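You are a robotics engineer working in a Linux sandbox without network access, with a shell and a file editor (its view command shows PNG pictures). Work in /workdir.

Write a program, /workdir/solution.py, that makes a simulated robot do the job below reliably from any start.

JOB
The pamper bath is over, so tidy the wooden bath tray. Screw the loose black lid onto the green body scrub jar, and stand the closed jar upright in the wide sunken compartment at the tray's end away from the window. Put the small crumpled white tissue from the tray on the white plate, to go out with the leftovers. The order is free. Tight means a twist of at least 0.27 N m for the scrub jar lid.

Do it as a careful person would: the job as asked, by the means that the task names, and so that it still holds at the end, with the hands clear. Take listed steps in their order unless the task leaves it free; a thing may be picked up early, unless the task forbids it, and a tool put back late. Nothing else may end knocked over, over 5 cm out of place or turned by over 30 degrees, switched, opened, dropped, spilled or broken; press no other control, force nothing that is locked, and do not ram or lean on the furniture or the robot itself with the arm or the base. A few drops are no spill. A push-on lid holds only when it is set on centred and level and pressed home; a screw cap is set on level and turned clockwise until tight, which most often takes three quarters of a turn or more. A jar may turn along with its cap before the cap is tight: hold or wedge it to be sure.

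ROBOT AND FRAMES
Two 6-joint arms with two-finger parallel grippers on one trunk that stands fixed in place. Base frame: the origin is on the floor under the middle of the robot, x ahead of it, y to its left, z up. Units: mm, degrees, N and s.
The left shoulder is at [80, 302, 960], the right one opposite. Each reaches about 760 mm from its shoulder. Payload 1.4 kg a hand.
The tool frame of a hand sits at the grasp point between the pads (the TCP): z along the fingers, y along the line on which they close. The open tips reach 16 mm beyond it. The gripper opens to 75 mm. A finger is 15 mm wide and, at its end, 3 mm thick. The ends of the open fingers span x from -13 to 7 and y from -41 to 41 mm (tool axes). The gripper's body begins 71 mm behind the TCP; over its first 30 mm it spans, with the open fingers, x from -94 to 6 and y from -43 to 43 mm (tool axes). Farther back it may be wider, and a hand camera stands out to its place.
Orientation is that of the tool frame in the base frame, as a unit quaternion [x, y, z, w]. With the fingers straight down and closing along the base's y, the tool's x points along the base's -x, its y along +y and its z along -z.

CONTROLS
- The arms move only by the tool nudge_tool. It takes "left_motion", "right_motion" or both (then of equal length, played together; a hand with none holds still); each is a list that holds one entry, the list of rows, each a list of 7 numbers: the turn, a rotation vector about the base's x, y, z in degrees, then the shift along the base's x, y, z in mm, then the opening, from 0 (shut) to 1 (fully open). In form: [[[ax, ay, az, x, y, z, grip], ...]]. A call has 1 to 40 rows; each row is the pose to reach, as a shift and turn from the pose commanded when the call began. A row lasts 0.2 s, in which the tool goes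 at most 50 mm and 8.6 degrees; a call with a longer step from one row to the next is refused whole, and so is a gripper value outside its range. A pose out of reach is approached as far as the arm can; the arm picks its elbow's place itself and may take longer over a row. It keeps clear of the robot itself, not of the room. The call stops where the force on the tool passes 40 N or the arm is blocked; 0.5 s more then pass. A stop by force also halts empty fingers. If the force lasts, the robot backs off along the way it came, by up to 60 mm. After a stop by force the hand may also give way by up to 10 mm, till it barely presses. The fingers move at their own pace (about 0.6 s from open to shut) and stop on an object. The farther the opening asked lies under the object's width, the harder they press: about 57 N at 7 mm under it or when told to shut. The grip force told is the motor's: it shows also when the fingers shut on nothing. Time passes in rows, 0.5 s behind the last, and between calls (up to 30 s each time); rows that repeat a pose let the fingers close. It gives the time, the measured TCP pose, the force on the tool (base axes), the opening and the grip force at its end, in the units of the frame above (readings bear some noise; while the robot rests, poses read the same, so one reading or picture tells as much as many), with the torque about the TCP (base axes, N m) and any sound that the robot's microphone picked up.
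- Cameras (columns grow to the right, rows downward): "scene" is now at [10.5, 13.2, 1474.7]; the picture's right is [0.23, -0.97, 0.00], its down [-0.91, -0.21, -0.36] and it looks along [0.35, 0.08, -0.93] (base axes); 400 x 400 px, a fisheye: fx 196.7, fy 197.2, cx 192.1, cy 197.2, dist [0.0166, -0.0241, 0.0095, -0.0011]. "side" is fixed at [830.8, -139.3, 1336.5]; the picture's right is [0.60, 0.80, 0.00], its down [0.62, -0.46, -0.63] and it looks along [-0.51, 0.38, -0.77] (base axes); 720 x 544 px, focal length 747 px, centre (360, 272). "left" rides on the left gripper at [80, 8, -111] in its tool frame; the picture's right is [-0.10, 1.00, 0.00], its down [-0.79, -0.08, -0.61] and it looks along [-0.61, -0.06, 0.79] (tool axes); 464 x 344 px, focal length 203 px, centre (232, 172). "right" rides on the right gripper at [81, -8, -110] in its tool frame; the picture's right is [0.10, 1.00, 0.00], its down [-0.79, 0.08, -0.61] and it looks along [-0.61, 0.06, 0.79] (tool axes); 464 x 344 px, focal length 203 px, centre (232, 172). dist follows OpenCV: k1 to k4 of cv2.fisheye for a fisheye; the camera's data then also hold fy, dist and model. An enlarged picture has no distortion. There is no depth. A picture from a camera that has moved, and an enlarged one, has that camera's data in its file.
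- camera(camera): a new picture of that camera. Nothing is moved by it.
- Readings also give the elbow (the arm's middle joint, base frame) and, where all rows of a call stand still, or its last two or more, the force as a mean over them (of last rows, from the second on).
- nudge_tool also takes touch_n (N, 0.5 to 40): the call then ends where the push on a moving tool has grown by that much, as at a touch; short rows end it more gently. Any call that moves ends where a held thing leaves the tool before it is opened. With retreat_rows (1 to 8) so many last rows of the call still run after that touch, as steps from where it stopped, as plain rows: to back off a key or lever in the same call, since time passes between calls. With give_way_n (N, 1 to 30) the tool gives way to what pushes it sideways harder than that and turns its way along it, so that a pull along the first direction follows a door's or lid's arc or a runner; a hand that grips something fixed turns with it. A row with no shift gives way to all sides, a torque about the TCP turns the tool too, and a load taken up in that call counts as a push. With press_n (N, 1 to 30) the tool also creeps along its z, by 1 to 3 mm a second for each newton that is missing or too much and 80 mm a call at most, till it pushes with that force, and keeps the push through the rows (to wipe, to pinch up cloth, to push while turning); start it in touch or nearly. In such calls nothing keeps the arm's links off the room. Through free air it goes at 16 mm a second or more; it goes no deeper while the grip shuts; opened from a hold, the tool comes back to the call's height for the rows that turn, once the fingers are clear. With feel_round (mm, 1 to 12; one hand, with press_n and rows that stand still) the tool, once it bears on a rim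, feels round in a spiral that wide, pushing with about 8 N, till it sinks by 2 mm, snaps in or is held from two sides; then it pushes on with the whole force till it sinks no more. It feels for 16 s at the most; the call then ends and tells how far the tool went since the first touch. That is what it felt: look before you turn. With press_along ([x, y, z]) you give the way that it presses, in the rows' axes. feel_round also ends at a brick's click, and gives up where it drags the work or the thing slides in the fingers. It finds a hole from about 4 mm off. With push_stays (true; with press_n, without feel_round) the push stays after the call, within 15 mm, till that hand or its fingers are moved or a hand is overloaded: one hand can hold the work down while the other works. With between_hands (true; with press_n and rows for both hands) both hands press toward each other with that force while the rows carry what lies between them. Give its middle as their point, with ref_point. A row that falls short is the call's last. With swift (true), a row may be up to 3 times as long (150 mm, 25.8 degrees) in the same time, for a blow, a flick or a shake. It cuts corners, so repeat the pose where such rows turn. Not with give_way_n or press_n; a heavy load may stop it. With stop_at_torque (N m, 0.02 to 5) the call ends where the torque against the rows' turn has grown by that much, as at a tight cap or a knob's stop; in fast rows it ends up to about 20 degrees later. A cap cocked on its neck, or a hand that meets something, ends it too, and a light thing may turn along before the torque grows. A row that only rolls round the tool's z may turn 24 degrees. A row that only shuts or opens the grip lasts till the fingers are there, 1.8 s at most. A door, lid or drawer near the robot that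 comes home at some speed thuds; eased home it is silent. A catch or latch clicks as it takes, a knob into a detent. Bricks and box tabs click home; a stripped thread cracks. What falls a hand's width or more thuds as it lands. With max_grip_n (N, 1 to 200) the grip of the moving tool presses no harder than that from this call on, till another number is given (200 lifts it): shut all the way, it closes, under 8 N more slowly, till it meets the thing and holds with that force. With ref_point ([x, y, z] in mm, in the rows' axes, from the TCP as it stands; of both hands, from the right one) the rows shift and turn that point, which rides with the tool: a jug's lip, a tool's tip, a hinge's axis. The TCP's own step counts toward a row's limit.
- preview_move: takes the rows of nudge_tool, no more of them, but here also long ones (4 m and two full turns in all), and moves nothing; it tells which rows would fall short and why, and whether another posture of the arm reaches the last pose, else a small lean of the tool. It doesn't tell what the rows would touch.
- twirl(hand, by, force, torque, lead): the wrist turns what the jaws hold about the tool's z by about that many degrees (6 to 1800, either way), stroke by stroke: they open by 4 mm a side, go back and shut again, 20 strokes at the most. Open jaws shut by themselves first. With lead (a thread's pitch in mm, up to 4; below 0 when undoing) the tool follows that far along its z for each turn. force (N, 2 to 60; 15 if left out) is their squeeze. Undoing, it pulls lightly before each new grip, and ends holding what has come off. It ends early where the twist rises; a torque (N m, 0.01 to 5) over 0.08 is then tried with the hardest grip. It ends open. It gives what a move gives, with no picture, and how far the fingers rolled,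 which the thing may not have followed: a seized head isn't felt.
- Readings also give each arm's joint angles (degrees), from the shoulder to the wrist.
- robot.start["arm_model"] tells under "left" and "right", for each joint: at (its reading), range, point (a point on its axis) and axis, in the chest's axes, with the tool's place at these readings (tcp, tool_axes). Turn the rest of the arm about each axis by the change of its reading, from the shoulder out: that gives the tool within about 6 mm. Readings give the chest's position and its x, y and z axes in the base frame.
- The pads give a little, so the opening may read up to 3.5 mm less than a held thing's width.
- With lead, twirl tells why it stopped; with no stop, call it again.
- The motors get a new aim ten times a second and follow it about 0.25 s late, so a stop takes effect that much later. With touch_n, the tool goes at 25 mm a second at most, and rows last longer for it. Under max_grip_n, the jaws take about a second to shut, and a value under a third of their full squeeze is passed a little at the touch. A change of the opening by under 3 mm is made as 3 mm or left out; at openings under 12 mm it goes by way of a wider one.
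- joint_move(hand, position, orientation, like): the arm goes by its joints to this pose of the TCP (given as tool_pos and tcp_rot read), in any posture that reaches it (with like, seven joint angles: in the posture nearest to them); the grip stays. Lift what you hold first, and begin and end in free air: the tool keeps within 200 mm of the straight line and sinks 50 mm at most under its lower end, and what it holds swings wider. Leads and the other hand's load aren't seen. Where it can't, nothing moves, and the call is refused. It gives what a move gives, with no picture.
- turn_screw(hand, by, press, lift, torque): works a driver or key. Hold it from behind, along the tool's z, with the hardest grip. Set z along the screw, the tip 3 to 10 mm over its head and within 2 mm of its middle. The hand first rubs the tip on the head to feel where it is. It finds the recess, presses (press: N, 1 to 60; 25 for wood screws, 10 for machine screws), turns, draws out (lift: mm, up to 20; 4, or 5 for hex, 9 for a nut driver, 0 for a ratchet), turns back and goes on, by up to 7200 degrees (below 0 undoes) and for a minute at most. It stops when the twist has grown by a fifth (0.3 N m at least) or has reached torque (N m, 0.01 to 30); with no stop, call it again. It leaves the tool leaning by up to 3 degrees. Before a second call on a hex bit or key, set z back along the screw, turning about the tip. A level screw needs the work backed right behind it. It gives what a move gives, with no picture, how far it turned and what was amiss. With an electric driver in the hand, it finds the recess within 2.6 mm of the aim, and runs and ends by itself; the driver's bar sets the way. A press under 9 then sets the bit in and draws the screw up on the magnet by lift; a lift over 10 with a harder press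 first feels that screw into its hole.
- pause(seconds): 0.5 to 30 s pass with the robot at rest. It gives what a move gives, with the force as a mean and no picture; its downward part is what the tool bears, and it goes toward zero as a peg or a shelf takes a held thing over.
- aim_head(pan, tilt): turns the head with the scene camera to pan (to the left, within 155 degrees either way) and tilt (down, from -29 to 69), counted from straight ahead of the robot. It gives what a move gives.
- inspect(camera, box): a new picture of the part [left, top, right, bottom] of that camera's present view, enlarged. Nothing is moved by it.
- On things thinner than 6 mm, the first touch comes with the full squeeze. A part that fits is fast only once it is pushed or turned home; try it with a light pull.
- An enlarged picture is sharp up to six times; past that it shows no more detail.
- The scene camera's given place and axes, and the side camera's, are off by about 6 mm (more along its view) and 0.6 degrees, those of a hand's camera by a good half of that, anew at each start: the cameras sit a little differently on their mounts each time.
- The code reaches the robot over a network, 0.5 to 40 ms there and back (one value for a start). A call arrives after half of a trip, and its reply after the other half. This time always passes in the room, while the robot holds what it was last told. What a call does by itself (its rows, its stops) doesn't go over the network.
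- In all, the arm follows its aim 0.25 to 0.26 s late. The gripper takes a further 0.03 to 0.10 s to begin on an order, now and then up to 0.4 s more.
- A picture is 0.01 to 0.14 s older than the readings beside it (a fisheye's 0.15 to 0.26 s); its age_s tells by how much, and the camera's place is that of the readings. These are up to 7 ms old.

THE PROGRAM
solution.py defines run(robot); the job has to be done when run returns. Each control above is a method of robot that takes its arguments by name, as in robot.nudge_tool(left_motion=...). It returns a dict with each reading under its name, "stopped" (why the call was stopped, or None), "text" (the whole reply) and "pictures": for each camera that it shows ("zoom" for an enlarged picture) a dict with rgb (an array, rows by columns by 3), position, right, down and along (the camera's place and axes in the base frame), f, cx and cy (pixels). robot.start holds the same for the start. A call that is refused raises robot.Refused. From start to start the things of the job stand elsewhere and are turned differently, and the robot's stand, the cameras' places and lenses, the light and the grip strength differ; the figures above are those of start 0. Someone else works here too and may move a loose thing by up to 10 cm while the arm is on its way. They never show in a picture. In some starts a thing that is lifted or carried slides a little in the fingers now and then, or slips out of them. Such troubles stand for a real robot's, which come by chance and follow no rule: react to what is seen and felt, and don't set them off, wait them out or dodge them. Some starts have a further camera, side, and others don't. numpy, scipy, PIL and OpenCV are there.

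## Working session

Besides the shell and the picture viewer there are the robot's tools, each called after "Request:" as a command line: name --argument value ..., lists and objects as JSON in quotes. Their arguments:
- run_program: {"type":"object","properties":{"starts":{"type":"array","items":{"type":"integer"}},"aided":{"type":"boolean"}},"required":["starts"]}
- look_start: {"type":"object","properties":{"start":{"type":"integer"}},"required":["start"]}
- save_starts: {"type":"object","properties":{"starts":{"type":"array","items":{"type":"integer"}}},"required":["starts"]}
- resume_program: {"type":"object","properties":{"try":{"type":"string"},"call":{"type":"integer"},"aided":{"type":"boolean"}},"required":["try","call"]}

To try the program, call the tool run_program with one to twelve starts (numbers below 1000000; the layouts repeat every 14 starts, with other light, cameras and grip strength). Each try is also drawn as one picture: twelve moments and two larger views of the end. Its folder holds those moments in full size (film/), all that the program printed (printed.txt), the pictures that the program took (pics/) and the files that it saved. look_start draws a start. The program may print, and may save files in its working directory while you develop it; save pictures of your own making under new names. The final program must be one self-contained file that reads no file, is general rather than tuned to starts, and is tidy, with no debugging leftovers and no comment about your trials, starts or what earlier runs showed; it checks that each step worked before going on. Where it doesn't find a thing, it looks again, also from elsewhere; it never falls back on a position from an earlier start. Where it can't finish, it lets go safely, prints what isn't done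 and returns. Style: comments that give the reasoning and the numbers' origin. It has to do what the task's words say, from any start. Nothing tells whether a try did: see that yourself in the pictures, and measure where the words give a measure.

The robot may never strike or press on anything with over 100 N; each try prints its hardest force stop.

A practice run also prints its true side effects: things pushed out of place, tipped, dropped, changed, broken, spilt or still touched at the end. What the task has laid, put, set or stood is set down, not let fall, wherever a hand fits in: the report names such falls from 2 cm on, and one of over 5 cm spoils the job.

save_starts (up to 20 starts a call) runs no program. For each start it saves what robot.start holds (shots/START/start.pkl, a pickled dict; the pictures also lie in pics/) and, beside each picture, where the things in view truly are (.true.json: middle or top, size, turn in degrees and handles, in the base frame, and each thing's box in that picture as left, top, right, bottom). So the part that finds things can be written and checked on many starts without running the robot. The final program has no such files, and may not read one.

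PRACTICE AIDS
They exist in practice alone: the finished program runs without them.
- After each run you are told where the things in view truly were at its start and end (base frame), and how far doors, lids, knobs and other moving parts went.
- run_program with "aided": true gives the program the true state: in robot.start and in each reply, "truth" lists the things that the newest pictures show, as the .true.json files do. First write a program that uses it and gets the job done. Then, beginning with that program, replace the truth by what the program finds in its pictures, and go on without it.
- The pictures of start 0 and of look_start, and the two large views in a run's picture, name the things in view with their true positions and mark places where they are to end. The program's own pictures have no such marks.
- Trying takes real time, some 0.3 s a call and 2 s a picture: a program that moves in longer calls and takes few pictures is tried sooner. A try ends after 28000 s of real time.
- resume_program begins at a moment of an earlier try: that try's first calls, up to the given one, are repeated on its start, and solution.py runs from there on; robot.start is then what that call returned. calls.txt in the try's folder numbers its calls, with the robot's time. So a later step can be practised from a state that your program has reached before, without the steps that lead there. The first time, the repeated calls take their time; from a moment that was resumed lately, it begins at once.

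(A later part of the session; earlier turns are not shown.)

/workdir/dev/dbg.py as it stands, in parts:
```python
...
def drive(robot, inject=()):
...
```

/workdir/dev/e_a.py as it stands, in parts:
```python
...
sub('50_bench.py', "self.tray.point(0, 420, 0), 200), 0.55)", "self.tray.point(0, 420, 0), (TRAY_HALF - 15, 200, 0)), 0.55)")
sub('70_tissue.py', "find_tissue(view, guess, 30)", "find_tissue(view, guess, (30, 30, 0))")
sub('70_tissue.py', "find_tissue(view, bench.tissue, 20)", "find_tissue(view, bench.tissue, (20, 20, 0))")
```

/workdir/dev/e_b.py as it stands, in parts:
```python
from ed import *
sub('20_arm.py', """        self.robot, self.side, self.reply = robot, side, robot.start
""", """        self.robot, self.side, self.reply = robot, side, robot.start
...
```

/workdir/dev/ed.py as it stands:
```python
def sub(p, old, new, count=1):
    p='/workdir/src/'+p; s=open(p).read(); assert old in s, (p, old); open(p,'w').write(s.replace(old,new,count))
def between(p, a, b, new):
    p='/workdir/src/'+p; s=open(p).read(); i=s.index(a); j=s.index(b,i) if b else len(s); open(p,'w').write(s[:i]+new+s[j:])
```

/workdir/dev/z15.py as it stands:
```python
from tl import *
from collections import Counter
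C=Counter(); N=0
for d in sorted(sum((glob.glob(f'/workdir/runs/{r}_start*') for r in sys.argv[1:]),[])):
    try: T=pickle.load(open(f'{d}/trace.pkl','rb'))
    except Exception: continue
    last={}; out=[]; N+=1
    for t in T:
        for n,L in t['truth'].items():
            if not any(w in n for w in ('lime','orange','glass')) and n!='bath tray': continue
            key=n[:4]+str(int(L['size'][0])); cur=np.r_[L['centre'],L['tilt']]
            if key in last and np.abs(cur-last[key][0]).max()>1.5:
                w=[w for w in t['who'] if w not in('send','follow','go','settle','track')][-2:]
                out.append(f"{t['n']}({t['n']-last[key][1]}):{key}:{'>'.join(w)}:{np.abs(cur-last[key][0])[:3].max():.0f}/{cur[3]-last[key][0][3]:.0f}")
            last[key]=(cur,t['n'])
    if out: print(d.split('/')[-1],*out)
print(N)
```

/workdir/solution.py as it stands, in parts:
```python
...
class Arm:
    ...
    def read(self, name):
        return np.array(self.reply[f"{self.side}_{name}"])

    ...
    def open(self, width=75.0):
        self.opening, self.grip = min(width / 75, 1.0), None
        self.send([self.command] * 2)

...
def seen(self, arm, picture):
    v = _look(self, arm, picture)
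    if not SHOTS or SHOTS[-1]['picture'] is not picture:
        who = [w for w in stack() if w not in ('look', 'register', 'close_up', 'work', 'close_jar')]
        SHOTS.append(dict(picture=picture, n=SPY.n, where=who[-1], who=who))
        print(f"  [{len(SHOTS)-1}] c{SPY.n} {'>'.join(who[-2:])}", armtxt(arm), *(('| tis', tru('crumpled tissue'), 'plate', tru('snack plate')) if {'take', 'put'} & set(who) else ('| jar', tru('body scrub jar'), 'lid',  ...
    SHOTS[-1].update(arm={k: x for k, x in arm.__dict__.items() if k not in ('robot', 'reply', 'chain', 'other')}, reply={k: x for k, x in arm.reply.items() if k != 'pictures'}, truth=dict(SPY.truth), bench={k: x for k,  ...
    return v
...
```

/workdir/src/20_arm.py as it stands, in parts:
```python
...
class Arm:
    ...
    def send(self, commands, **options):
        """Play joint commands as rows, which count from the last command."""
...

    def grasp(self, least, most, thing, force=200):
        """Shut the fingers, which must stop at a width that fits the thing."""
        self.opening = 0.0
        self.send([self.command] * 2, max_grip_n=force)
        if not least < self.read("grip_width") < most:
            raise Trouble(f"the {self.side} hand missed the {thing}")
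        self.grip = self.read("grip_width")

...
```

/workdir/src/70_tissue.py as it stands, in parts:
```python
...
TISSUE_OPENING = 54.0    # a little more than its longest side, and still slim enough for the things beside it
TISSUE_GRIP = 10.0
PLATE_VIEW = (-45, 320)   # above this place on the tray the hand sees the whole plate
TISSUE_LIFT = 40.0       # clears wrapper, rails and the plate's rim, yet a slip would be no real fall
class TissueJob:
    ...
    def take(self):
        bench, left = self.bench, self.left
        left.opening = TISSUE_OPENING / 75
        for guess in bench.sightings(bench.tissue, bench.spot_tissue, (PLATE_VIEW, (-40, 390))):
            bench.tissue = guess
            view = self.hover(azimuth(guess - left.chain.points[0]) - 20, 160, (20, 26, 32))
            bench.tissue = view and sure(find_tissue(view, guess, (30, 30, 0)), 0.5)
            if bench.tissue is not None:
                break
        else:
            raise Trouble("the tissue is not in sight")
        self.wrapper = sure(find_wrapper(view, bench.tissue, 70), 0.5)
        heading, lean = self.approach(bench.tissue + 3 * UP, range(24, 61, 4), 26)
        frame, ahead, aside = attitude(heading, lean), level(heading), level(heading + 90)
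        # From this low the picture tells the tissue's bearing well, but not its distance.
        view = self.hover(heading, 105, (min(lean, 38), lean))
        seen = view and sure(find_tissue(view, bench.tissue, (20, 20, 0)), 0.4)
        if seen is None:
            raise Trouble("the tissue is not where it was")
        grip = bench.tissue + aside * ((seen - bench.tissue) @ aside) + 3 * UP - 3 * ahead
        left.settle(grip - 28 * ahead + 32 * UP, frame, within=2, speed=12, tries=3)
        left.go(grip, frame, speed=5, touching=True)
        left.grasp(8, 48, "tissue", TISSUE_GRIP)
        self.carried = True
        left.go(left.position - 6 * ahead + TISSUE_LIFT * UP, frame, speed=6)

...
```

```bash
cd /workdir; sed -n 17,23p runs/045_start24/calls.txt | cut -c1-250; sed -n 121,126p runs/045_start25/calls.txt | cut -c1-250; cat > dev/x_jolt.py <<'EOF'
import numpy as np
from scipy.spatial.transform import Rotation as Ro
def st(rep):
    return ' '.join(f"{t['name'][:3]}{int(t['size'][0])}:{[int(c) for c in t['centre']]}/{t['tilt']}" for t in sorted(rep.get('truth') or [],key=lambda t:(t['name'],t['size'][0])) if any(w in t['name'] for w in ('lime','orange','body scrub jar')))
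def run(robot):
    y=Ro.from_quat(robot.start['left_tcp_rot']).apply([0,1,0]); y[2]=0
    print(st(robot.start))
    for mode in ('gentle','fast'):
        for i in range(10):
            if mode=='gentle':
                rep=robot.nudge_tool(left_motion=[[[0]*7]*2],max_grip_n=6); a=(rep['time_s'],rep['left_grip_width'],st(rep))
            else: a=''
            rep=robot.nudge_tool(left_motion=[[[0]*7]*2],max_grip_n=200); print(mode,i,a,rep['time_s'],rep['left_grip_width'],st(rep))
            robot.nudge_tool(left_motion=[[[0]*6+[1]]*2])
            d=(4 if i%2 else -4)*y
            robot.nudge_tool(left_motion=[[[0,0,0,*(d*s),1] for s in (.25,.5,.75,1,1)]])
    print(' '*2500)
EOF
cp dev/x_jolt.py solution.py
```

```text
17 25.9 s nudge_tool
18 27.4 s nudge_tool
19 29.5 s nudge_tool
20 30.7 s nudge_tool
21 32.8 s nudge_tool
22 32.8 s inspect
23 36.4 s nudge_tool
121 220.4 s inspect
122 223.0 s nudge_tool
123 226.2 s nudge_tool
124 228.7 s nudge_tool
125 231.5 s nudge_tool
126 234.4 s nudge_tool
```

Request:
resume_program --try "045_start24" --call 19 --aided true

```text
start 24: the program crashed; ended at 30 s after 0 calls; force stops 0; side effects: none; picture: runs/046_start24/film.png
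truly, at the start (base frame, mm): body scrub jar middle [468.0, 123.0, 629.0], turned -49.0 degrees; bath tray's end compartment top [438.0, 28.0, 570.0], turned -45.0 degrees; crumpled tissue middle [665.0, 365.0, 604.0], turned -15.0 degrees; snack plate middle [643.0, 202.0, 598.0], turned -45.0 degrees; scrub jar lid middle [552.0, 71.0, 595.0], turned -45.0 degrees; orange slice middle [722.0, 334.0, 733.0], turned -52.0 degrees; crumpled wrapper middle [631.0, 328.0, 599.0], turned -35.0 degrees; wine glass middle [733.0, 345.0, 697.0], turned -45.0 degrees; lime slice middle [733.0, 346.0, 721.0], turned -50.0 degrees; orange slice middle [743.0, 355.0, 722.0], turned -44.0 degrees; chocolate bar middle [691.0, 235.0, 604.0], turned -56.0 degrees; bath tray middle [660.0, 250.0, 580.0], turned -45.0 degrees
truly, at the end (base frame, mm): body scrub jar middle [468.0, 123.0, 629.0], turned -49.0 degrees; bath tray's end compartment top [438.0, 28.0, 570.0], turned -45.0 degrees; crumpled tissue middle [665.0, 365.0, 604.0], turned -15.0 degrees; snack plate middle [643.0, 202.0, 598.0], turned -45.0 degrees; scrub jar lid middle [552.0, 71.0, 595.0], turned -45.0 degrees; cheese slice middle [677.0, 165.0, 606.0], turned -33.0 degrees; cheese slice middle [675.0, 165.0, 602.0], turned -38.0 degrees; chocolate bar middle [691.0, 235.0, 604.0], turned -56.0 degrees; bath tray middle [660.0, 250.0, 580.0], turned -45.0 degrees; crumpled wrapper middle [631.0, 328.0, 599.0], turned -35.0 degrees; orange slice middle [722.0, 334.0, 733.0], turned -52.0 degrees; wine glass middle [733.0, 345.0, 697.0], turned -45.0 degrees; lime slice middle [733.0, 346.0, 721.0], turned -50.0 degrees; orange slice middle [743.0, 355.0, 722.0], turned -44.0 degrees; make-up cloth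 middle [849.0, 162.0, 647.0], its own corners [[813.0, 120.0, 594.0], [895.0, 201.0, 603.0], [883.0, 199.0, 591.0], [797.0, 122.0, 597.0]], 12% lying open; wire book rest middle [852.0, 198.0, 667.0], turned to -0.0 degrees (shut 0.0, open 35.0)
truly, parts that move: wire book rest turns from 0 (shut) to 35 (open) degrees: -0 at the start, -0 to -0 on the way, -0 at the end
Traceback (most recent call last):
  File "solution.py", line 7, in run
    print(st(robot.start))
          ~~^^^^^^^^^^^^^
  File "solution.py", line 4, in st
    return ' '.join(f"{t['name'][:3]}{int(t['size'][0])}:{[int(c) for c in t['centre']]}/{t['tilt']}" for t in sorted(rep.get('truth') or [],key=lambda t:(t['name'],t['size'][0])) if any(w in t['name'] for w in ('lime','orange','body scrub jar')))
                                                                                                               ~~~~~~^^^^^^^^^^^^^^^^^^^^^^^^^^^^^^^^^^^^^^^^^^^^^^^^^^^^^^^^^^^^^^
  File "solution.py", line 4, in <lambda>
    return ' '.join(f"{t['name'][:3]}{int(t['size'][0])}:{[int(c) for c in t['centre']]}/{t['tilt']}" for t in sorted(rep.get('truth') or [],key=lambda t:(t['name'],t['size'][0])) if any(w in t['name'] for w in ('lime','orange','body scrub jar')))
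                                                                                                                                                                     ~^^^^^^^^
KeyError: 'size'
```

```bash
cd /workdir; python3 - <<'EOF'
s=open('dev/x_jolt.py').read()
i=s.index('def st('); j=s.index('def run')
s=s[:i]+'''def st(rep):
    T=[t for t in rep.get('truth') or [] if any(w in t['name'] for w in ('lime','orange','body scrub jar'))]
    return ' '.join(f"{t['name'][:1]}{int(t['size'][0])}:{[int(c) for c in t['centre']]}/{t['tilt']}".replace(', ',',') for t in sorted(T,key=lambda t:(t['name'],t['size'][0])))
'''+s[j:]
open('dev/x_jolt.py','w').write(s)
EOF
cp dev/x_jolt.py solution.py
```

```text
(no output)
```

Request:
resume_program --try "045_start24" --call 19 --aided true

```text
start 24: the program ran to its end; ended at 121 s after 70 calls; force stops 0; side effects: none; picture: runs/047_start24/film.png
truly, at the start (base frame, mm): body scrub jar middle [468.0, 123.0, 629.0], turned -49.0 degrees; bath tray's end compartment top [438.0, 28.0, 570.0], turned -45.0 degrees; crumpled tissue middle [665.0, 365.0, 604.0], turned -15.0 degrees; snack plate middle [643.0, 202.0, 598.0], turned -45.0 degrees; scrub jar lid middle [552.0, 71.0, 595.0], turned -45.0 degrees; orange slice middle [722.0, 334.0, 733.0], turned -52.0 degrees; crumpled wrapper middle [631.0, 328.0, 599.0], turned -35.0 degrees; wine glass middle [733.0, 345.0, 697.0], turned -45.0 degrees; lime slice middle [733.0, 346.0, 721.0], turned -50.0 degrees; orange slice middle [743.0, 355.0, 722.0], turned -44.0 degrees; chocolate bar middle [691.0, 235.0, 604.0], turned -56.0 degrees; bath tray middle [660.0, 250.0, 580.0], turned -45.0 degrees
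truly, at the end (base frame, mm): body scrub jar middle [474.0, 117.0, 629.0], turned -47.0 degrees; bath tray's end compartment top [438.0, 28.0, 570.0], turned -45.0 degrees; crumpled tissue middle [665.0, 365.0, 604.0], turned -15.0 degrees; snack plate middle [643.0, 202.0, 598.0], turned -45.0 degrees; scrub jar lid middle [552.0, 71.0, 595.0], turned -45.0 degrees; cheese slice middle [677.0, 165.0, 606.0], turned -34.0 degrees; cheese slice middle [675.0, 166.0, 602.0], turned -38.0 degrees; chocolate bar middle [691.0, 235.0, 604.0], turned -56.0 degrees; bath tray middle [660.0, 250.0, 580.0], turned -45.0 degrees; crumpled wrapper middle [631.0, 328.0, 599.0], turned -35.0 degrees; orange slice middle [721.0, 333.0, 735.0], turned -52.0 degrees; wine glass middle [732.0, 345.0, 697.0], turned -45.0 degrees; lime slice middle [733.0, 346.0, 721.0], turned -50.0 degrees; orange slice middle [743.0, 355.0, 722.0], turned -44.0 degrees; make-up cloth middle [849.0, 162.0, 647.0], its own corners [[813.0, 120.0, 594.0], [895.0, 201.0, 603.0], [883.0, 199.0, 591.0], [797.0, 122.0, 597.0]], 12% lying open; wire book rest middle [852.0, 198.0, 667.0], turned to -0.0 degrees (shut 0.0, open 35.0)
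truly, parts that move: wire book rest turns from 0 (shut) to 35 (open) degrees: -0 at the start, -0 to -0 on the way, -0 at the end
```

```bash
cd /workdir; cut -c1-260 runs/047_start24/printed.txt
```

```text
b74:[468,123,629]/0 l64:[733,346,721]/55 o54:[722,334,733]/32 o58:[743,355,722]/55
gentle 0 (31.1, 67.6, 'b74:[468,123,629]/0 l64:[733,346,721]/55 o54:[722,334,733]/32 o58:[743,355,722]/55') 32.0 66.8 b74:[469,123,629]/0 l64:[733,346,721]/55 o54:[722,334,733]/32 o58:[743,355,722]/55
gentle 1 (35.9, 67.6, 'b74:[469,122,629]/0 l64:[733,346,721]/55 o54:[722,334,733]/32 o58:[743,355,722]/55') 37.3 66.4 b74:[469,122,629]/0 l64:[733,346,721]/55 o54:[722,334,733]/32 o58:[743,355,722]/55
gentle 2 (42.0, 67.2, 'b74:[469,122,629]/0 l64:[733,346,721]/55 o54:[722,334,733]/32 o58:[743,355,722]/55') 42.9 66.8 b74:[469,122,629]/0 l64:[733,346,721]/55 o54:[722,334,733]/32 o58:[743,355,722]/55
gentle 3 (47.5, 67.6, 'b74:[469,122,629]/0 l64:[733,346,721]/55 o54:[722,334,733]/32 o58:[743,355,722]/55') 48.4 66.8 b74:[469,122,629]/0 l64:[733,346,721]/55 o54:[722,334,733]/32 o58:[743,355,722]/55
gentle 4 (52.8, 67.2, 'b74:[469,122,629]/0 l64:[733,346,721]/55 o54:[722,334,733]/32 o58:[743,355,722]/55') 53.7 66.8 b74:[469,122,629]/0 l64:[733,346,721]/55 o54:[722,334,733]/32 o58:[743,355,722]/55
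gentle 5 (58.2, 67.4, 'b74:[469,122,629]/0 l64:[733,346,721]/55 o54:[722,334,733]/32 o58:[743,355,722]/55') 59.1 66.8 b74:[469,121,629]/0 l64:[733,346,721]/55 o54:[722,334,733]/32 o58:[743,355,722]/55
gentle 6 (63.3, 68.2, 'b74:[469,122,629]/0 l64:[733,346,721]/55 o54:[722,334,733]/32 o58:[743,355,722]/55') 64.7 66.8 b74:[470,121,629]/0 l64:[733,346,721]/55 o54:[722,334,733]/32 o58:[743,355,722]/55
gentle 7 (69.2, 67.2, 'b74:[470,121,629]/0 l64:[733,346,721]/55 o54:[722,334,733]/32 o58:[743,355,722]/55') 70.1 66.8 b74:[470,121,629]/0 l64:[733,346,721]/55 o54:[722,334,733]/32 o58:[743,355,722]/55
gentle 8 (74.0, 67.4, 'b74:[470,121,629]/0 l64:[733,346,721]/55 o54:[722,334,733]/32 o58:[743,355,722]/55') 74.9 66.8 b74:[470,121,629]/0 l64:[733,346,721]/55 o54:[722,334,733]/32 o58:[743,355,722]/55
gentle 9 (79.4, 67.2, 'b74:[470,121,629]/0 l64:[733,346,721]/55 o54:[722,334,733]/32 o58:[743,355,722]/55') 80.3 66.8 b74:[470,121,629]/0 l64:[733,346,721]/55 o54:[722,334,733]/32 o58:[743,355,722]/55
fast 0  84.0 66.6 b74:[471,120,629]/0 l64:[733,346,721]/55 o54:[722,334,733]/32 o58:[743,355,722]/55
fast 1  88.3 66.8 b74:[471,120,629]/0 l64:[733,346,721]/55 o54:[722,333,735]/29 o58:[743,355,722]/55
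fast 2  92.0 66.8 b74:[471,120,629]/0 l64:[733,346,721]/55 o54:[722,333,735]/29 o58:[743,355,722]/55
fast 3  95.8 66.6 b74:[472,120,629]/0 l64:[733,346,721]/55 o54:[722,333,735]/29 o58:[743,355,722]/55
fast 4  99.5 66.6 b74:[473,119,629]/0 l64:[733,346,721]/55 o54:[722,333,735]/29 o58:[743,355,722]/55
fast 5  103.5 66.6 b74:[473,118,629]/0 l64:[733,346,721]/55 o54:[722,333,735]/29 o58:[743,355,722]/55
fast 6  107.3 66.6 b74:[473,119,629]/0 l64:[733,346,721]/55 o54:[722,333,735]/29 o58:[743,355,722]/55
fast 7  111.0 66.4 b74:[473,118,629]/0 l64:[733,346,721]/55 o54:[722,333,735]/29 o58:[743,355,722]/55
fast 8  114.8 66.6 b74:[473,118,629]/0 l64:[733,346,721]/55 o54:[722,333,735]/29 o58:[743,355,722]/55
fast 9  118.5 66.4 b74:[474,117,629]/0 l64:[733,346,721]/55 o54:[721,333,735]/28 o58:[743,355,722]/55
                                                                                                                                                                                                                                                                    
```

```bash
cd /workdir; python3 - <<'EOF'
s=open('dev/x_jolt.py').read()
j=s.index('def run')
s=s[:j].replace("'body scrub jar'","'tissue'")+'''def run(robot):
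    y=Ro.from_quat(robot.start['left_tcp_rot']).apply([0,1,0]); y[2]=0
    print(st(robot.start)); o=54/75
    for dz,force in ((0,6),(3,10),(-3,10),(-4,6),(0,10)):
        rep=robot.nudge_tool(left_motion=[[[0,0,0,0,0,dz*s,o] for s in (.25,.5,.75,1,1)]]); print('z',rep['left_tool_pos'],rep['left_ft_force'])
        for i in range(6):
            rep=robot.nudge_tool(left_motion=[[[0]*7]*2],max_grip_n=force); print(force,i,rep['time_s'],rep['left_grip_width'],rep['left_tool_pos'][2],st(rep))
            robot.nudge_tool(left_motion=[[[0]*6+[o]]*2])
            d=(6 if i%2 else -6)*y
            robot.nudge_tool(left_motion=[[[0,0,0,*(d*s),o] for s in (.25,.5,.75,1,1)]])
    print(' '*2500)
'''
open('solution.py','w').write(s)
EOF
```

```text
(no output)
```

Request:
resume_program --try "045_start25" --call 123 --aided true

```text
start 25: the program ran to its end; ended at 399 s after 95 calls; force stops 0; side effects: none; picture: runs/048_start25/film.png
truly, at the start (base frame, mm): body scrub jar middle [417.0, 174.0, 629.0], turned 61.0 degrees; bath tray's end compartment top [403.0, 64.0, 570.0], turned -45.0 degrees; crumpled tissue middle [629.0, 400.0, 604.0], turned -15.0 degrees; snack plate middle [608.0, 238.0, 598.0], turned -45.0 degrees; crumpled wrapper middle [595.0, 363.0, 599.0], turned -35.0 degrees; orange slice middle [687.0, 369.0, 733.0], turned -52.0 degrees; scrub jar lid middle [516.0, 106.0, 595.0], turned -45.0 degrees; wine glass middle [697.0, 380.0, 697.0], turned -45.0 degrees; lime slice middle [698.0, 381.0, 721.0], turned -50.0 degrees; orange slice middle [708.0, 390.0, 722.0], turned -44.0 degrees; chocolate bar middle [656.0, 270.0, 604.0], turned -56.0 degrees; bath tray middle [625.0, 286.0, 580.0], turned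 -45.0 degrees; cheese slice middle [642.0, 200.0, 606.0], turned -33.0 degrees
truly, at the end (base frame, mm): body scrub jar middle [401.0, 68.0, 611.0], turned -29.0 degrees; bath tray's end compartment top [403.0, 64.0, 570.0], turned -45.0 degrees; crumpled tissue middle [605.0, 392.0, 604.0], turned 9.0 degrees; snack plate middle [607.0, 236.0, 598.0], turned -43.0 degrees; crumpled wrapper middle [591.0, 342.0, 599.0], turned -37.0 degrees; bath tray middle [625.0, 286.0, 580.0], turned -45.0 degrees; chocolate bar middle [653.0, 270.0, 604.0], turned -54.0 degrees; lime slice middle [698.0, 381.0, 721.0], turned -50.0 degrees; wine glass middle [697.0, 380.0, 697.0], turned -45.0 degrees; orange slice middle [708.0, 390.0, 722.0], turned -44.0 degrees; orange slice middle [686.0, 368.0, 735.0], turned -52.0 degrees; soap bar middle [787.0, 361.0, 610.0], turned -48.0 degrees; soap dish middle [787.0, 361.0, 593.0], turned -48.0 degrees; cheese slice middle [640.0, 200.0, 606.0], turned -33.0 degrees; rolled flannel middle [809.0, 447.0, 611.0], its own corners [[745.0, 489.0, 622.0], [762.0, 499.0, 617.0], [784.0, 515.0, 590.0], [771.0, 508.0, 590.0]], 15% lying open; wire book rest middle [817.0, 233.0, 667.0], turned to -0.0 degrees (shut 0.0, open 35.0)
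truly, parts that move: wire book rest turns from 0 (shut) to 35 (open) degrees: -0 at the start, -0 to -0 on the way, -0 at the end
```

```bash
cd /workdir; cut -c1-160 runs/048_start25/printed.txt
```

```text
c42:[629,400,604]/0 l64:[698,381,721]/55 o54:[687,369,733]/32 o58:[708,390,722]/55
z [616.6, 400.6, 620.9] [-3.5, -0.6, 2.4]
6 0 230.4 23.6 619.1 c42:[624,397,605]/6 l64:[698,381,721]/55 o54:[687,369,733]/32 o58:[708,390,722]/55
6 1 235.8 22.2 620.2 c42:[615,392,605]/5 l64:[698,381,721]/55 o54:[687,369,733]/32 o58:[708,390,722]/55
6 2 241.5 23.2 618.7 c42:[613,393,604]/1 l64:[698,381,721]/55 o54:[687,369,733]/32 o58:[708,390,722]/55
6 3 246.7 23.0 618.2 c42:[613,392,604]/1 l64:[698,381,721]/55 o54:[687,369,733]/32 o58:[708,390,722]/55
6 4 251.8 23.6 617.8 c42:[613,392,605]/3 l64:[698,381,721]/55 o54:[687,369,733]/32 o58:[708,390,722]/55
6 5 257.1 22.6 617.7 c42:[612,393,604]/1 l64:[698,381,721]/55 o54:[687,369,733]/32 o58:[708,390,722]/55
z [615.4, 397.7, 618.1] [0.0, -0.3, 0.2]
10 0 264.8 21.9 617.3 c42:[610,393,605]/4 l64:[698,381,721]/55 o54:[687,369,733]/32 o58:[708,390,722]/55
10 1 270.1 23.2 615.8 c42:[610,393,604]/1 l64:[698,381,721]/55 o54:[687,369,733]/32 o58:[708,390,722]/55
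10 2 275.7 22.4 615.6 c42:[609,393,604]/1 l64:[698,381,721]/55 o54:[687,369,733]/32 o58:[708,390,722]/55
10 3 281.2 22.0 615.6 c42:[609,393,604]/1 l64:[698,381,721]/55 o54:[687,369,733]/32 o58:[708,390,722]/55
10 4 286.6 22.4 616.1 c42:[609,393,604]/0 l64:[698,381,721]/55 o54:[687,369,733]/32 o58:[708,390,722]/55
10 5 291.9 23.6 615.9 c42:[609,393,604]/0 l64:[698,381,721]/55 o54:[687,369,733]/32 o58:[708,390,722]/55
z [613.2, 396.8, 616.4] [-1.6, -0.9, 2.3]
10 0 298.8 22.0 618.0 c42:[608,393,604]/2 l64:[698,381,721]/55 o54:[687,369,733]/32 o58:[708,390,722]/55
10 1 304.1 22.6 617.3 c42:[608,392,604]/1 l64:[698,381,721]/55 o54:[687,369,733]/32 o58:[708,390,722]/55
10 2 309.5 21.7 617.6 c42:[608,393,604]/2 l64:[698,381,721]/55 o54:[687,369,733]/32 o58:[708,390,722]/55
10 3 314.8 21.5 617.8 c42:[607,391,604]/2 l64:[698,381,721]/55 o54:[687,369,733]/32 o58:[708,390,722]/55
10 4 321.1 19.9 617.3 c42:[606,393,605]/5 l64:[698,381,721]/55 o54:[687,369,733]/32 o58:[708,390,722]/55
10 5 326.4 21.9 616.7 c42:[605,392,605]/2 l64:[698,381,721]/55 o54:[687,369,733]/32 o58:[708,390,722]/55
z [615.4, 397.4, 615.3] [-4.0, -1.3, 3.8]
6 0 333.5 22.0 614.8 c42:[605,392,605]/2 l64:[698,381,721]/55 o54:[687,369,733]/32 o58:[708,390,722]/55
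6 1 338.8 23.0 614.6 c42:[604,392,604]/1 l64:[698,381,721]/55 o54:[687,369,733]/32 o58:[708,390,722]/55
6 2 344.9 21.1 614.8 c42:[605,392,604]/2 l64:[698,381,721]/55 o54:[687,369,733]/32 o58:[708,390,722]/55
6 3 350.4 23.6 614.2 c42:[605,392,604]/1 l64:[698,381,721]/55 o54:[687,369,733]/32 o58:[708,390,722]/55
6 4 355.6 23.9 613.9 c42:[605,393,604]/2 l64:[698,381,721]/55 o54:[687,369,733]/32 o58:[708,390,722]/55
6 5 360.9 24.5 614.2 c42:[605,392,604]/1 l64:[698,381,721]/55 o54:[687,369,733]/32 o58:[708,390,722]/55
z [615.2, 397.6, 614.0] [-1.4, -1.0, 1.8]
10 0 367.8 22.0 614.5 c42:[604,393,605]/4 l64:[698,381,721]/55 o54:[686,369,735]/28 o58:[708,390,722]/55
10 1 373.3 22.2 613.6 c42:[604,392,604]/1 l64:[698,381,721]/55 o54:[686,369,735]/28 o58:[708,390,722]/55
10 2 378.7 22.6 614.1 c42:[605,392,604]/2 l64:[698,381,721]/55 o54:[686,369,735]/28 o58:[708,390,722]/55
10 3 384.2 21.5 614.2 c42:[605,392,604]/2 l64:[698,381,721]/55 o54:[686,369,735]/28 o58:[708,390,722]/55
10 4 389.8 22.6 614.2 c42:[605,392,604]/1 l64:[698,381,721]/55 o54:[686,369,735]/28 o58:[708,390,722]/55
10 5 396.0 21.1 613.7 c42:[605,392,604]/2 l64:[698,381,721]/55 o54:[686,369,735]/28 o58:[708,390,722]/55
                                                                                                                                                                
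```

```bash
cd /workdir/dev && cat > /tmp/e.py <<'EOF'
from ed import *
between('20_arm.py','    def grasp(','        if not least','''    def grasp(self, least, most, thing, firmly=True):
        """Shut the fingers, which must stop at a width that fits the thing."""
        self.opening = 0.0
        # Under 8 N they close slowly; a knock would run through the tray and upset the fruit in the glass.
        self.send([self.command] * 2, max_grip_n=6)
        if firmly:
            self.send([self.command] * 2, max_grip_n=200)
''')
sub('70_tissue.py','TISSUE_GRIP = 10.0\n','')
sub('70_tissue.py','"tissue", TISSUE_GRIP)','"tissue", firmly=False)')
EOF
PYTHONPATH=. python3 /tmp/e.py; cat > r3.py <<'EOF'
def run(robot):
    s = int(os.getcwd().split('start')[-1])
    plan = PLANS.get(s, [])
    drive(robot, plan)
PLANS = {
 28: [(['stand_jar', 'swing_jar', 'settle'], 0, 0.5, 'up')],     # open jar, half way to the slot
 29: [(['stand_jar', 'swing_jar', 'settle'], 0, 0.75, 'up')],
 30: [(['put_lid', 'travel'], 0, 0.6, '')],      # lid on the way up
 31: [(['put_lid', 'travel'], 1, 0.5, '')],      # lid on the way over
 32: [(['close_jar', 'swing_jar', 'sweep'], 0, 0.5, 'up')],      # half-closed jar above the slot
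 33: [(['close_jar', 'swing_jar', 'settle'], 0, 0.9, 'up')],      # half-closed jar, tilted
 35: [(['put', 'go'], 0, 0.6, '')],      # tissue early
 36: [(['put', 'go'], 1, 0.5, '')],      # tissue later
}
EOF
cd .. && ./build r3
```

```text
1673 solution.py
```

Request:
run_program --starts '[28,29,30,31,32,33,35,36]' --aided true

```text
start 28: the program ran to its end; ended at 344 s after 175 calls; force stops 0; side effects: none; picture: runs/049_start28/film.png
truly, at the start (base frame, mm): body scrub jar middle [399.0, 214.0, 629.0], turned -152.0 degrees; bath tray's end compartment top [368.0, 99.0, 570.0], turned -45.0 degrees; crumpled tissue middle [594.0, 436.0, 604.0], turned -15.0 degrees; snack plate middle [573.0, 273.0, 598.0], turned -45.0 degrees; crumpled wrapper middle [560.0, 399.0, 599.0], turned -35.0 degrees; orange slice middle [651.0, 404.0, 733.0], turned -52.0 degrees; wine glass middle [662.0, 416.0, 697.0], turned -45.0 degrees; lime slice middle [662.0, 416.0, 721.0], turned -50.0 degrees; orange slice middle [672.0, 426.0, 722.0], turned -44.0 degrees; scrub jar lid middle [481.0, 141.0, 595.0], turned -45.0 degrees; bath tray middle [590.0, 321.0, 580.0], turned -45.0 degrees; chocolate bar middle [621.0, 306.0, 604.0], turned -56.0 degrees; cheese slice middle [606.0, 235.0, 606.0], turned -33.0 degrees; cheese slice middle [605.0, 236.0, 602.0], turned -38.0 degrees
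truly, at the end (base frame, mm): body scrub jar middle [371.0, 95.0, 611.0], turned 120.0 degrees; bath tray's end compartment top [368.0, 99.0, 570.0], turned -45.0 degrees; crumpled tissue middle [563.0, 277.0, 609.0], turned -25.0 degrees; snack plate middle [573.0, 273.0, 598.0], turned -45.0 degrees; crumpled wrapper middle [560.0, 399.0, 599.0], turned -35.0 degrees; orange slice middle [651.0, 404.0, 735.0], turned -52.0 degrees; scrub jar lid middle [371.0, 95.0, 647.0], turned -42.0 degrees; wine glass middle [662.0, 416.0, 697.0], turned -45.0 degrees; lime slice middle [662.0, 416.0, 721.0], turned -50.0 degrees
truly, parts that move: wire book rest turns from 0 (shut) to 35 (open) degrees: -0 at the start, -0 to -0 on the way, -0 at the end

start 29: the program ran to its end; ended at 358 s after 190 calls; force stops 0; side effects: none; picture: runs/049_start29/film.png
truly, at the start (base frame, mm): body scrub jar middle [399.0, 194.0, 629.0], turned -128.0 degrees; bath tray's end compartment top [368.0, 99.0, 570.0], turned -45.0 degrees; crumpled tissue middle [594.0, 436.0, 604.0], turned -15.0 degrees; snack plate middle [573.0, 273.0, 598.0], turned -45.0 degrees; scrub jar lid middle [481.0, 141.0, 595.0], turned -45.0 degrees; crumpled wrapper middle [560.0, 399.0, 599.0], turned -35.0 degrees; orange slice middle [651.0, 404.0, 733.0], turned -52.0 degrees; wine glass middle [662.0, 416.0, 697.0], turned -45.0 degrees; cheese slice middle [606.0, 235.0, 606.0], turned -33.0 degrees; cheese slice middle [605.0, 236.0, 602.0], turned -38.0 degrees; lime slice middle [662.0, 416.0, 721.0], turned -50.0 degrees; chocolate bar middle [621.0, 306.0, 604.0], turned -56.0 degrees; bath tray middle [590.0, 321.0, 580.0], turned -45.0 degrees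; orange slice middle [672.0, 426.0, 722.0], turned -44.0 degrees
truly, at the end (base frame, mm): body scrub jar middle [366.0, 103.0, 611.0], turned 146.0 degrees; bath tray's end compartment top [368.0, 99.0, 570.0], turned -45.0 degrees; crumpled tissue middle [554.0, 277.0, 609.0], turned 2.0 degrees; snack plate middle [573.0, 273.0, 598.0], turned -45.0 degrees; crumpled wrapper middle [561.0, 400.0, 599.0], turned -34.0 degrees; orange slice middle [651.0, 404.0, 735.0], turned -52.0 degrees; wine glass middle [662.0, 416.0, 697.0], turned -45.0 degrees; scrub jar lid middle [366.0, 103.0, 647.0], turned -46.0 degrees; lime slice middle [662.0, 416.0, 721.0], turned -51.0 degrees; orange slice middle [672.0, 425.0, 722.0], turned -44.0 degrees
truly, parts that move: wire book rest turns from 0 (shut) to 35 (open) degrees: -0 at the start, -0 to -0 on the way, -0 at the end

start 30: the program ran to its end; ended at 307 s after 168 calls; force stops 0; side effects: none; picture: runs/049_start30/film.png
truly, at the start (base frame, mm): body scrub jar middle [387.0, 204.0, 629.0], turned 30.0 degrees; bath tray's end compartment top [368.0, 99.0, 570.0], turned -45.0 degrees; crumpled tissue middle [594.0, 436.0, 604.0], turned -15.0 degrees; snack plate middle [573.0, 273.0, 598.0], turned -45.0 degrees; orange slice middle [651.0, 404.0, 733.0], turned -52.0 degrees; crumpled wrapper middle [560.0, 399.0, 599.0], turned -35.0 degrees; wine glass middle [662.0, 416.0, 697.0], turned -45.0 degrees; lime slice middle [662.0, 416.0, 721.0], turned -50.0 degrees; scrub jar lid middle [481.0, 141.0, 595.0], turned -45.0 degrees; chocolate bar middle [621.0, 306.0, 604.0], turned -56.0 degrees; bath tray middle [590.0, 321.0, 580.0], turned -45.0 degrees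; cheese slice middle [606.0, 235.0, 606.0], turned -33.0 degrees; cheese slice middle [605.0, 236.0, 602.0], turned -38.0 degrees
truly, at the end (base frame, mm): body scrub jar middle [369.0, 97.0, 611.0], turned -58.0 degrees; bath tray's end compartment top [368.0, 99.0, 570.0], turned -45.0 degrees; crumpled tissue middle [557.0, 277.0, 609.0], turned 2.0 degrees; snack plate middle [573.0, 273.0, 598.0], turned -45.0 degrees; crumpled wrapper middle [560.0, 399.0, 599.0], turned -35.0 degrees; orange slice middle [651.0, 404.0, 733.0], turned -52.0 degrees; wine glass middle [662.0, 416.0, 697.0], turned -45.0 degrees; lime slice middle [662.0, 416.0, 721.0], turned -50.0 degrees; scrub jar lid middle [369.0, 97.0, 647.0], turned -43.0 degrees
truly, parts that move: wire book rest turns from 0 (shut) to 35 (open) degrees: -0 at the start, -0 to -0 on the way, -0 at the end

start 31: the program ran to its end; ended at 434 s after 225 calls; force stops 0; side effects: none; picture: runs/049_start31/film.png
truly, at the start (base frame, mm): body scrub jar middle [448.0, 166.0, 629.0], turned -51.0 degrees; bath tray's end compartment top [403.0, 64.0, 570.0], turned -45.0 degrees; crumpled tissue middle [629.0, 400.0, 604.0], turned -15.0 degrees; snack plate middle [608.0, 238.0, 598.0], turned -45.0 degrees; scrub jar lid middle [516.0, 106.0, 595.0], turned -45.0 degrees; crumpled wrapper middle [595.0, 363.0, 599.0], turned -35.0 degrees; orange slice middle [687.0, 369.0, 733.0], turned -52.0 degrees; cheese slice middle [642.0, 200.0, 606.0], turned -33.0 degrees; cheese slice middle [640.0, 201.0, 602.0], turned -38.0 degrees; chocolate bar middle [656.0, 270.0, 604.0], turned -56.0 degrees; bath tray middle [625.0, 286.0, 580.0], turned -45.0 degrees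; wine glass middle [697.0, 380.0, 697.0], turned -45.0 degrees; lime slice middle [698.0, 381.0, 721.0], turned -50.0 degrees; orange slice middle [708.0, 390.0, 722.0], turned -44.0 degrees
truly, at the end (base frame, mm): body scrub jar middle [405.0, 63.0, 611.0], turned -142.0 degrees; bath tray's end compartment top [403.0, 64.0, 570.0], turned -45.0 degrees; crumpled tissue middle [592.0, 247.0, 609.0], turned -2.0 degrees; snack plate middle [608.0, 238.0, 598.0], turned -45.0 degrees; scrub jar lid middle [405.0, 63.0, 647.0], turned -42.0 degrees
truly, parts that move: wire book rest turns from 0 (shut) to 35 (open) degrees: -0 at the start, -0 to -0 on the way, -0 at the end

start 32: the program ran to its end; ended at 465 s after 240 calls; force stops 0; side effects: none; picture: runs/049_start32/film.png
truly, at the start (base frame, mm): body scrub jar middle [424.0, 167.0, 629.0], turned -65.0 degrees; bath tray's end compartment top [403.0, 64.0, 570.0], turned -45.0 degrees; crumpled tissue middle [629.0, 400.0, 604.0], turned -15.0 degrees; snack plate middle [608.0, 238.0, 598.0], turned -45.0 degrees; scrub jar lid middle [516.0, 106.0, 595.0], turned -45.0 degrees; crumpled wrapper middle [595.0, 363.0, 599.0], turned -35.0 degrees; orange slice middle [687.0, 369.0, 733.0], turned -52.0 degrees; wine glass middle [697.0, 380.0, 697.0], turned -45.0 degrees; lime slice middle [698.0, 381.0, 721.0], turned -50.0 degrees
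truly, at the end (base frame, mm): body scrub jar middle [403.0, 61.0, 611.0], turned -154.0 degrees; bath tray's end compartment top [403.0, 64.0, 570.0], turned -45.0 degrees; crumpled tissue middle [588.0, 248.0, 609.0], turned -1.0 degrees; snack plate middle [608.0, 238.0, 598.0], turned -45.0 degrees; scrub jar lid middle [403.0, 61.0, 647.0], turned -39.0 degrees
truly, parts that move: wire book rest turns from 0 (shut) to 35 (open) degrees: -0 at the start, -0 to -0 on the way, -0 at the end

start 33: the program ran to its end; ended at 423 s after 190 calls; force stops 0; side effects: scrub jar tipped; picture: runs/049_start33/film.png
truly, at the start (base frame, mm): body scrub jar middle [466.0, 151.0, 629.0], turned 169.0 degrees; bath tray's end compartment top [438.0, 28.0, 570.0], turned -45.0 degrees; crumpled tissue middle [665.0, 365.0, 604.0], turned -15.0 degrees; snack plate middle [643.0, 202.0, 598.0], turned -45.0 degrees; scrub jar lid middle [552.0, 71.0, 595.0], turned -45.0 degrees; crumpled wrapper middle [631.0, 328.0, 599.0], turned -35.0 degrees; orange slice middle [722.0, 334.0, 733.0], turned -52.0 degrees; wine glass middle [733.0, 345.0, 697.0], turned -45.0 degrees; lime slice middle [733.0, 346.0, 721.0], turned -50.0 degrees; orange slice middle [743.0, 355.0, 722.0], turned -44.0 degrees; chocolate bar middle [691.0, 235.0, 604.0], turned -56.0 degrees; cheese slice middle [677.0, 165.0, 606.0], turned -33.0 degrees; cheese slice middle [675.0, 165.0, 602.0], turned -38.0 degrees; bath tray middle [660.0, 250.0, 580.0], turned -45.0 degrees
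truly, at the end (base frame, mm): body scrub jar middle [381.0, 73.0, 616.0], turned 138.0 degrees; bath tray's end compartment top [438.0, 28.0, 570.0], turned -45.0 degrees; crumpled tissue middle [626.0, 208.0, 609.0], turned -18.0 degrees; snack plate middle [644.0, 202.0, 598.0], turned -45.0 degrees; scrub jar lid middle [347.0, 66.0, 628.0], turned 103.0 degrees
truly, parts that move: wire book rest turns from 0 (shut) to 35 (open) degrees: -0 at the start, -0 to -0 on the way, -0 at the end

start 35: the program ran to its end; ended at 350 s after 190 calls; force stops 0; side effects: crumpled tissue was let fall 4 cm into its place; picture: runs/049_start35/film.png
truly, at the start (base frame, mm): body scrub jar middle [402.0, 207.0, 629.0], turned -143.0 degrees; bath tray's end compartment top [368.0, 99.0, 570.0], turned -45.0 degrees; crumpled tissue middle [594.0, 436.0, 604.0], turned -15.0 degrees; snack plate middle [573.0, 273.0, 598.0], turned -45.0 degrees; crumpled wrapper middle [560.0, 399.0, 599.0], turned -35.0 degrees; scrub jar lid middle [481.0, 142.0, 595.0], turned -45.0 degrees; orange slice middle [651.0, 405.0, 733.0], turned -51.0 degrees; wine glass middle [662.0, 416.0, 697.0], turned -45.0 degrees; lime slice middle [662.0, 417.0, 721.0], turned -50.0 degrees; orange slice middle [672.0, 426.0, 722.0], turned -44.0 degrees; chocolate bar middle [621.0, 306.0, 604.0], turned -56.0 degrees; bath tray middle [590.0, 321.0, 580.0], turned -45.0 degrees; cheese slice middle [606.0, 235.0, 606.0], turned -33.0 degrees
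truly, at the end (base frame, mm): body scrub jar middle [370.0, 94.0, 611.0], turned 126.0 degrees; bath tray's end compartment top [368.0, 99.0, 570.0], turned -45.0 degrees; crumpled tissue middle [626.0, 412.0, 601.0], turned -91.0 degrees; snack plate middle [573.0, 273.0, 598.0], turned -45.0 degrees; crumpled wrapper middle [560.0, 399.0, 599.0], turned -35.0 degrees; orange slice middle [651.0, 405.0, 733.0], turned -51.0 degrees; wine glass middle [662.0, 416.0, 697.0], turned -45.0 degrees; lime slice middle [662.0, 417.0, 721.0], turned -50.0 degrees; orange slice middle [672.0, 426.0, 722.0], turned -44.0 degrees; scrub jar lid middle [370.0, 94.0, 647.0], turned -42.0 degrees
truly, parts that move: wire book rest turns from 0 (shut) to 35 (open) degrees: -0 at the start, -0 to -0 on the way, -0 at the end

start 36: the program ran to its end; ended at 273 s after 143 calls; force stops 0; side effects: none; picture: runs/049_start36/film.png
truly, at the start (base frame, mm): body scrub jar middle [456.0, 177.0, 629.0], turned 50.0 degrees; bath tray's end compartment top [403.0, 64.0, 570.0], turned -45.0 degrees; crumpled tissue middle [629.0, 400.0, 604.0], turned -15.0 degrees; snack plate middle [608.0, 238.0, 598.0], turned -45.0 degrees; crumpled wrapper middle [595.0, 363.0, 599.0], turned -35.0 degrees; scrub jar lid middle [516.0, 106.0, 595.0], turned -45.0 degrees; orange slice middle [687.0, 369.0, 733.0], turned -52.0 degrees; wine glass middle [697.0, 380.0, 697.0], turned -45.0 degrees; lime slice middle [698.0, 381.0, 721.0], turned -50.0 degrees; orange slice middle [708.0, 390.0, 722.0], turned -44.0 degrees; chocolate bar middle [656.0, 270.0, 604.0], turned -56.0 degrees; cheese slice middle [642.0, 200.0, 606.0], turned -33.0 degrees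; cheese slice middle [640.0, 201.0, 602.0], turned -38.0 degrees; bath tray middle [625.0, 286.0, 580.0], turned -45.0 degrees
truly, at the end (base frame, mm): body scrub jar middle [405.0, 62.0, 611.0], turned -38.0 degrees; bath tray's end compartment top [403.0, 64.0, 570.0], turned -45.0 degrees; crumpled tissue middle [600.0, 285.0, 609.0], turned -13.0 degrees; snack plate middle [608.0, 238.0, 598.0], turned -45.0 degrees; scrub jar lid middle [405.0, 62.0, 648.0], turned -44.0 degrees
truly, parts that move: wire book rest turns from 0 (shut) to 35 (open) degrees: -0 at the start, -0 to -0 on the way, -0 at the end
```

```bash
cd /workdir; grep -E "INJECT|Trouble|Done|Not done|STOP|TEXT|CRASH" runs/049*/printed.txt | cut -c6-200 | sed 's/printed.txt//'
```

```text
049_start28/:   INJECT ['stand_jar', 'swing_jar', 'settle'] 0.5 up
049_start28/:   STOP 24 work>stand_jar>swing_jar>settle>go>follow>track>send injected: the held thing left the tool
049_start28/:Trouble: injected: the held thing left the tool.
049_start28/:Trouble: the jar is not where it was.
049_start28/:Done: closing the scrub jar and standing it in the end compartment.
049_start28/:Done: putting the tissue on the plate.
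049_start29/:   STOP 23 work>take_jar>lift_jar>go>follow>track>send stopped in row 6 (left hand): the held thing left the tool; the commanded pose is now the 
049_start29/:Trouble: stopped in row 6 (left hand): the held thing left the tool; the commanded pose is now the measured one.
049_start29/:   INJECT ['stand_jar', 'swing_jar', 'settle'] 0.75 up
049_start29/:   STOP 46 work>stand_jar>swing_jar>settle>go>follow>track>send injected: the held thing left the tool
049_start29/:Trouble: injected: the held thing left the tool.
049_start29/:Done: closing the scrub jar and standing it in the end compartment.
049_start29/:Done: putting the tissue on the plate.
049_start30/:   INJECT ['put_lid', 'travel'] 0.6 
049_start30/:   STOP 48 work>close_jar>put_lid>travel>go>follow>track>send injected: the held thing left the tool
049_start30/:Trouble: injected: the held thing left the tool.
049_start30/:Done: closing the scrub jar and standing it in the end compartment.
049_start30/:Done: putting the tissue on the plate.
049_start31/:   INJECT ['put_lid', 'travel'] 0.5 
049_start31/:   STOP 54 work>close_jar>put_lid>travel>go>follow>track>send injected: the held thing left the tool
049_start31/:Trouble: injected: the held thing left the tool.
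049_start31/:Trouble: the jar does not hang in the hand.
049_start31/:Done: closing the scrub jar and standing it in the end compartment.
049_start31/:Done: putting the tissue on the plate.
049_start32/:   INJECT ['close_jar', 'swing_jar', 'sweep'] 0.5 up
049_start32/:   STOP 70 work>close_jar>swing_jar>sweep>follow>track>send injected: the held thing left the tool
049_start32/:Trouble: injected: the held thing left the tool.
049_start32/:Done: closing the scrub jar and standing it in the end compartment.
049_start32/:Done: putting the tissue on the plate.
049_start33/:   INJECT ['close_jar', 'swing_jar', 'settle'] 0.9 up
049_start33/:   STOP 69 work>close_jar>swing_jar>settle>go>follow>track>send injected: the held thing left the tool
049_start33/:Trouble: injected: the held thing left the tool.
049_start33/:Trouble: the jar is not in sight.
049_start33/:Trouble: the jar is not in sight.
049_start33/:Trouble: the jar is not in sight.
049_start33/:Trouble: the jar is not in sight.
049_start33/:Trouble: the jar is not in sight.
049_start33/:Not done: closing the scrub jar and standing it in the end compartment.
049_start33/:Done: putting the tissue on the plate.
049_start35/:Done: closing the scrub jar and standing it in the end compartment.
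049_start35/:   INJECT ['put', 'go'] 0.6 
049_start35/:   STOP 137 work>put>go>follow>track>send injected: the held thing left the tool
049_start35/:Trouble: injected: the held thing left the tool.
049_start35/:Trouble: the hand has no room there.
049_start35/:Trouble: the hand has no room there.
049_start35/:Trouble: the hand has no room there.
049_start35/:Trouble: the hand has no room there.
049_start35/:Trouble: the hand has no room there.
049_start35/:Not done: putting the tissue on the plate.
049_start36/:Done: closing the scrub jar and standing it in the end compartment.
049_start36/:   INJECT ['put', 'go'] 0.5 
049_start36/:   STOP 133 work>put>go>follow>track>send injected: the held thing left the tool
049_start36/:Trouble: injected: the held thing left the tool.
049_start36/:Done: putting the tissue on the plate.
```

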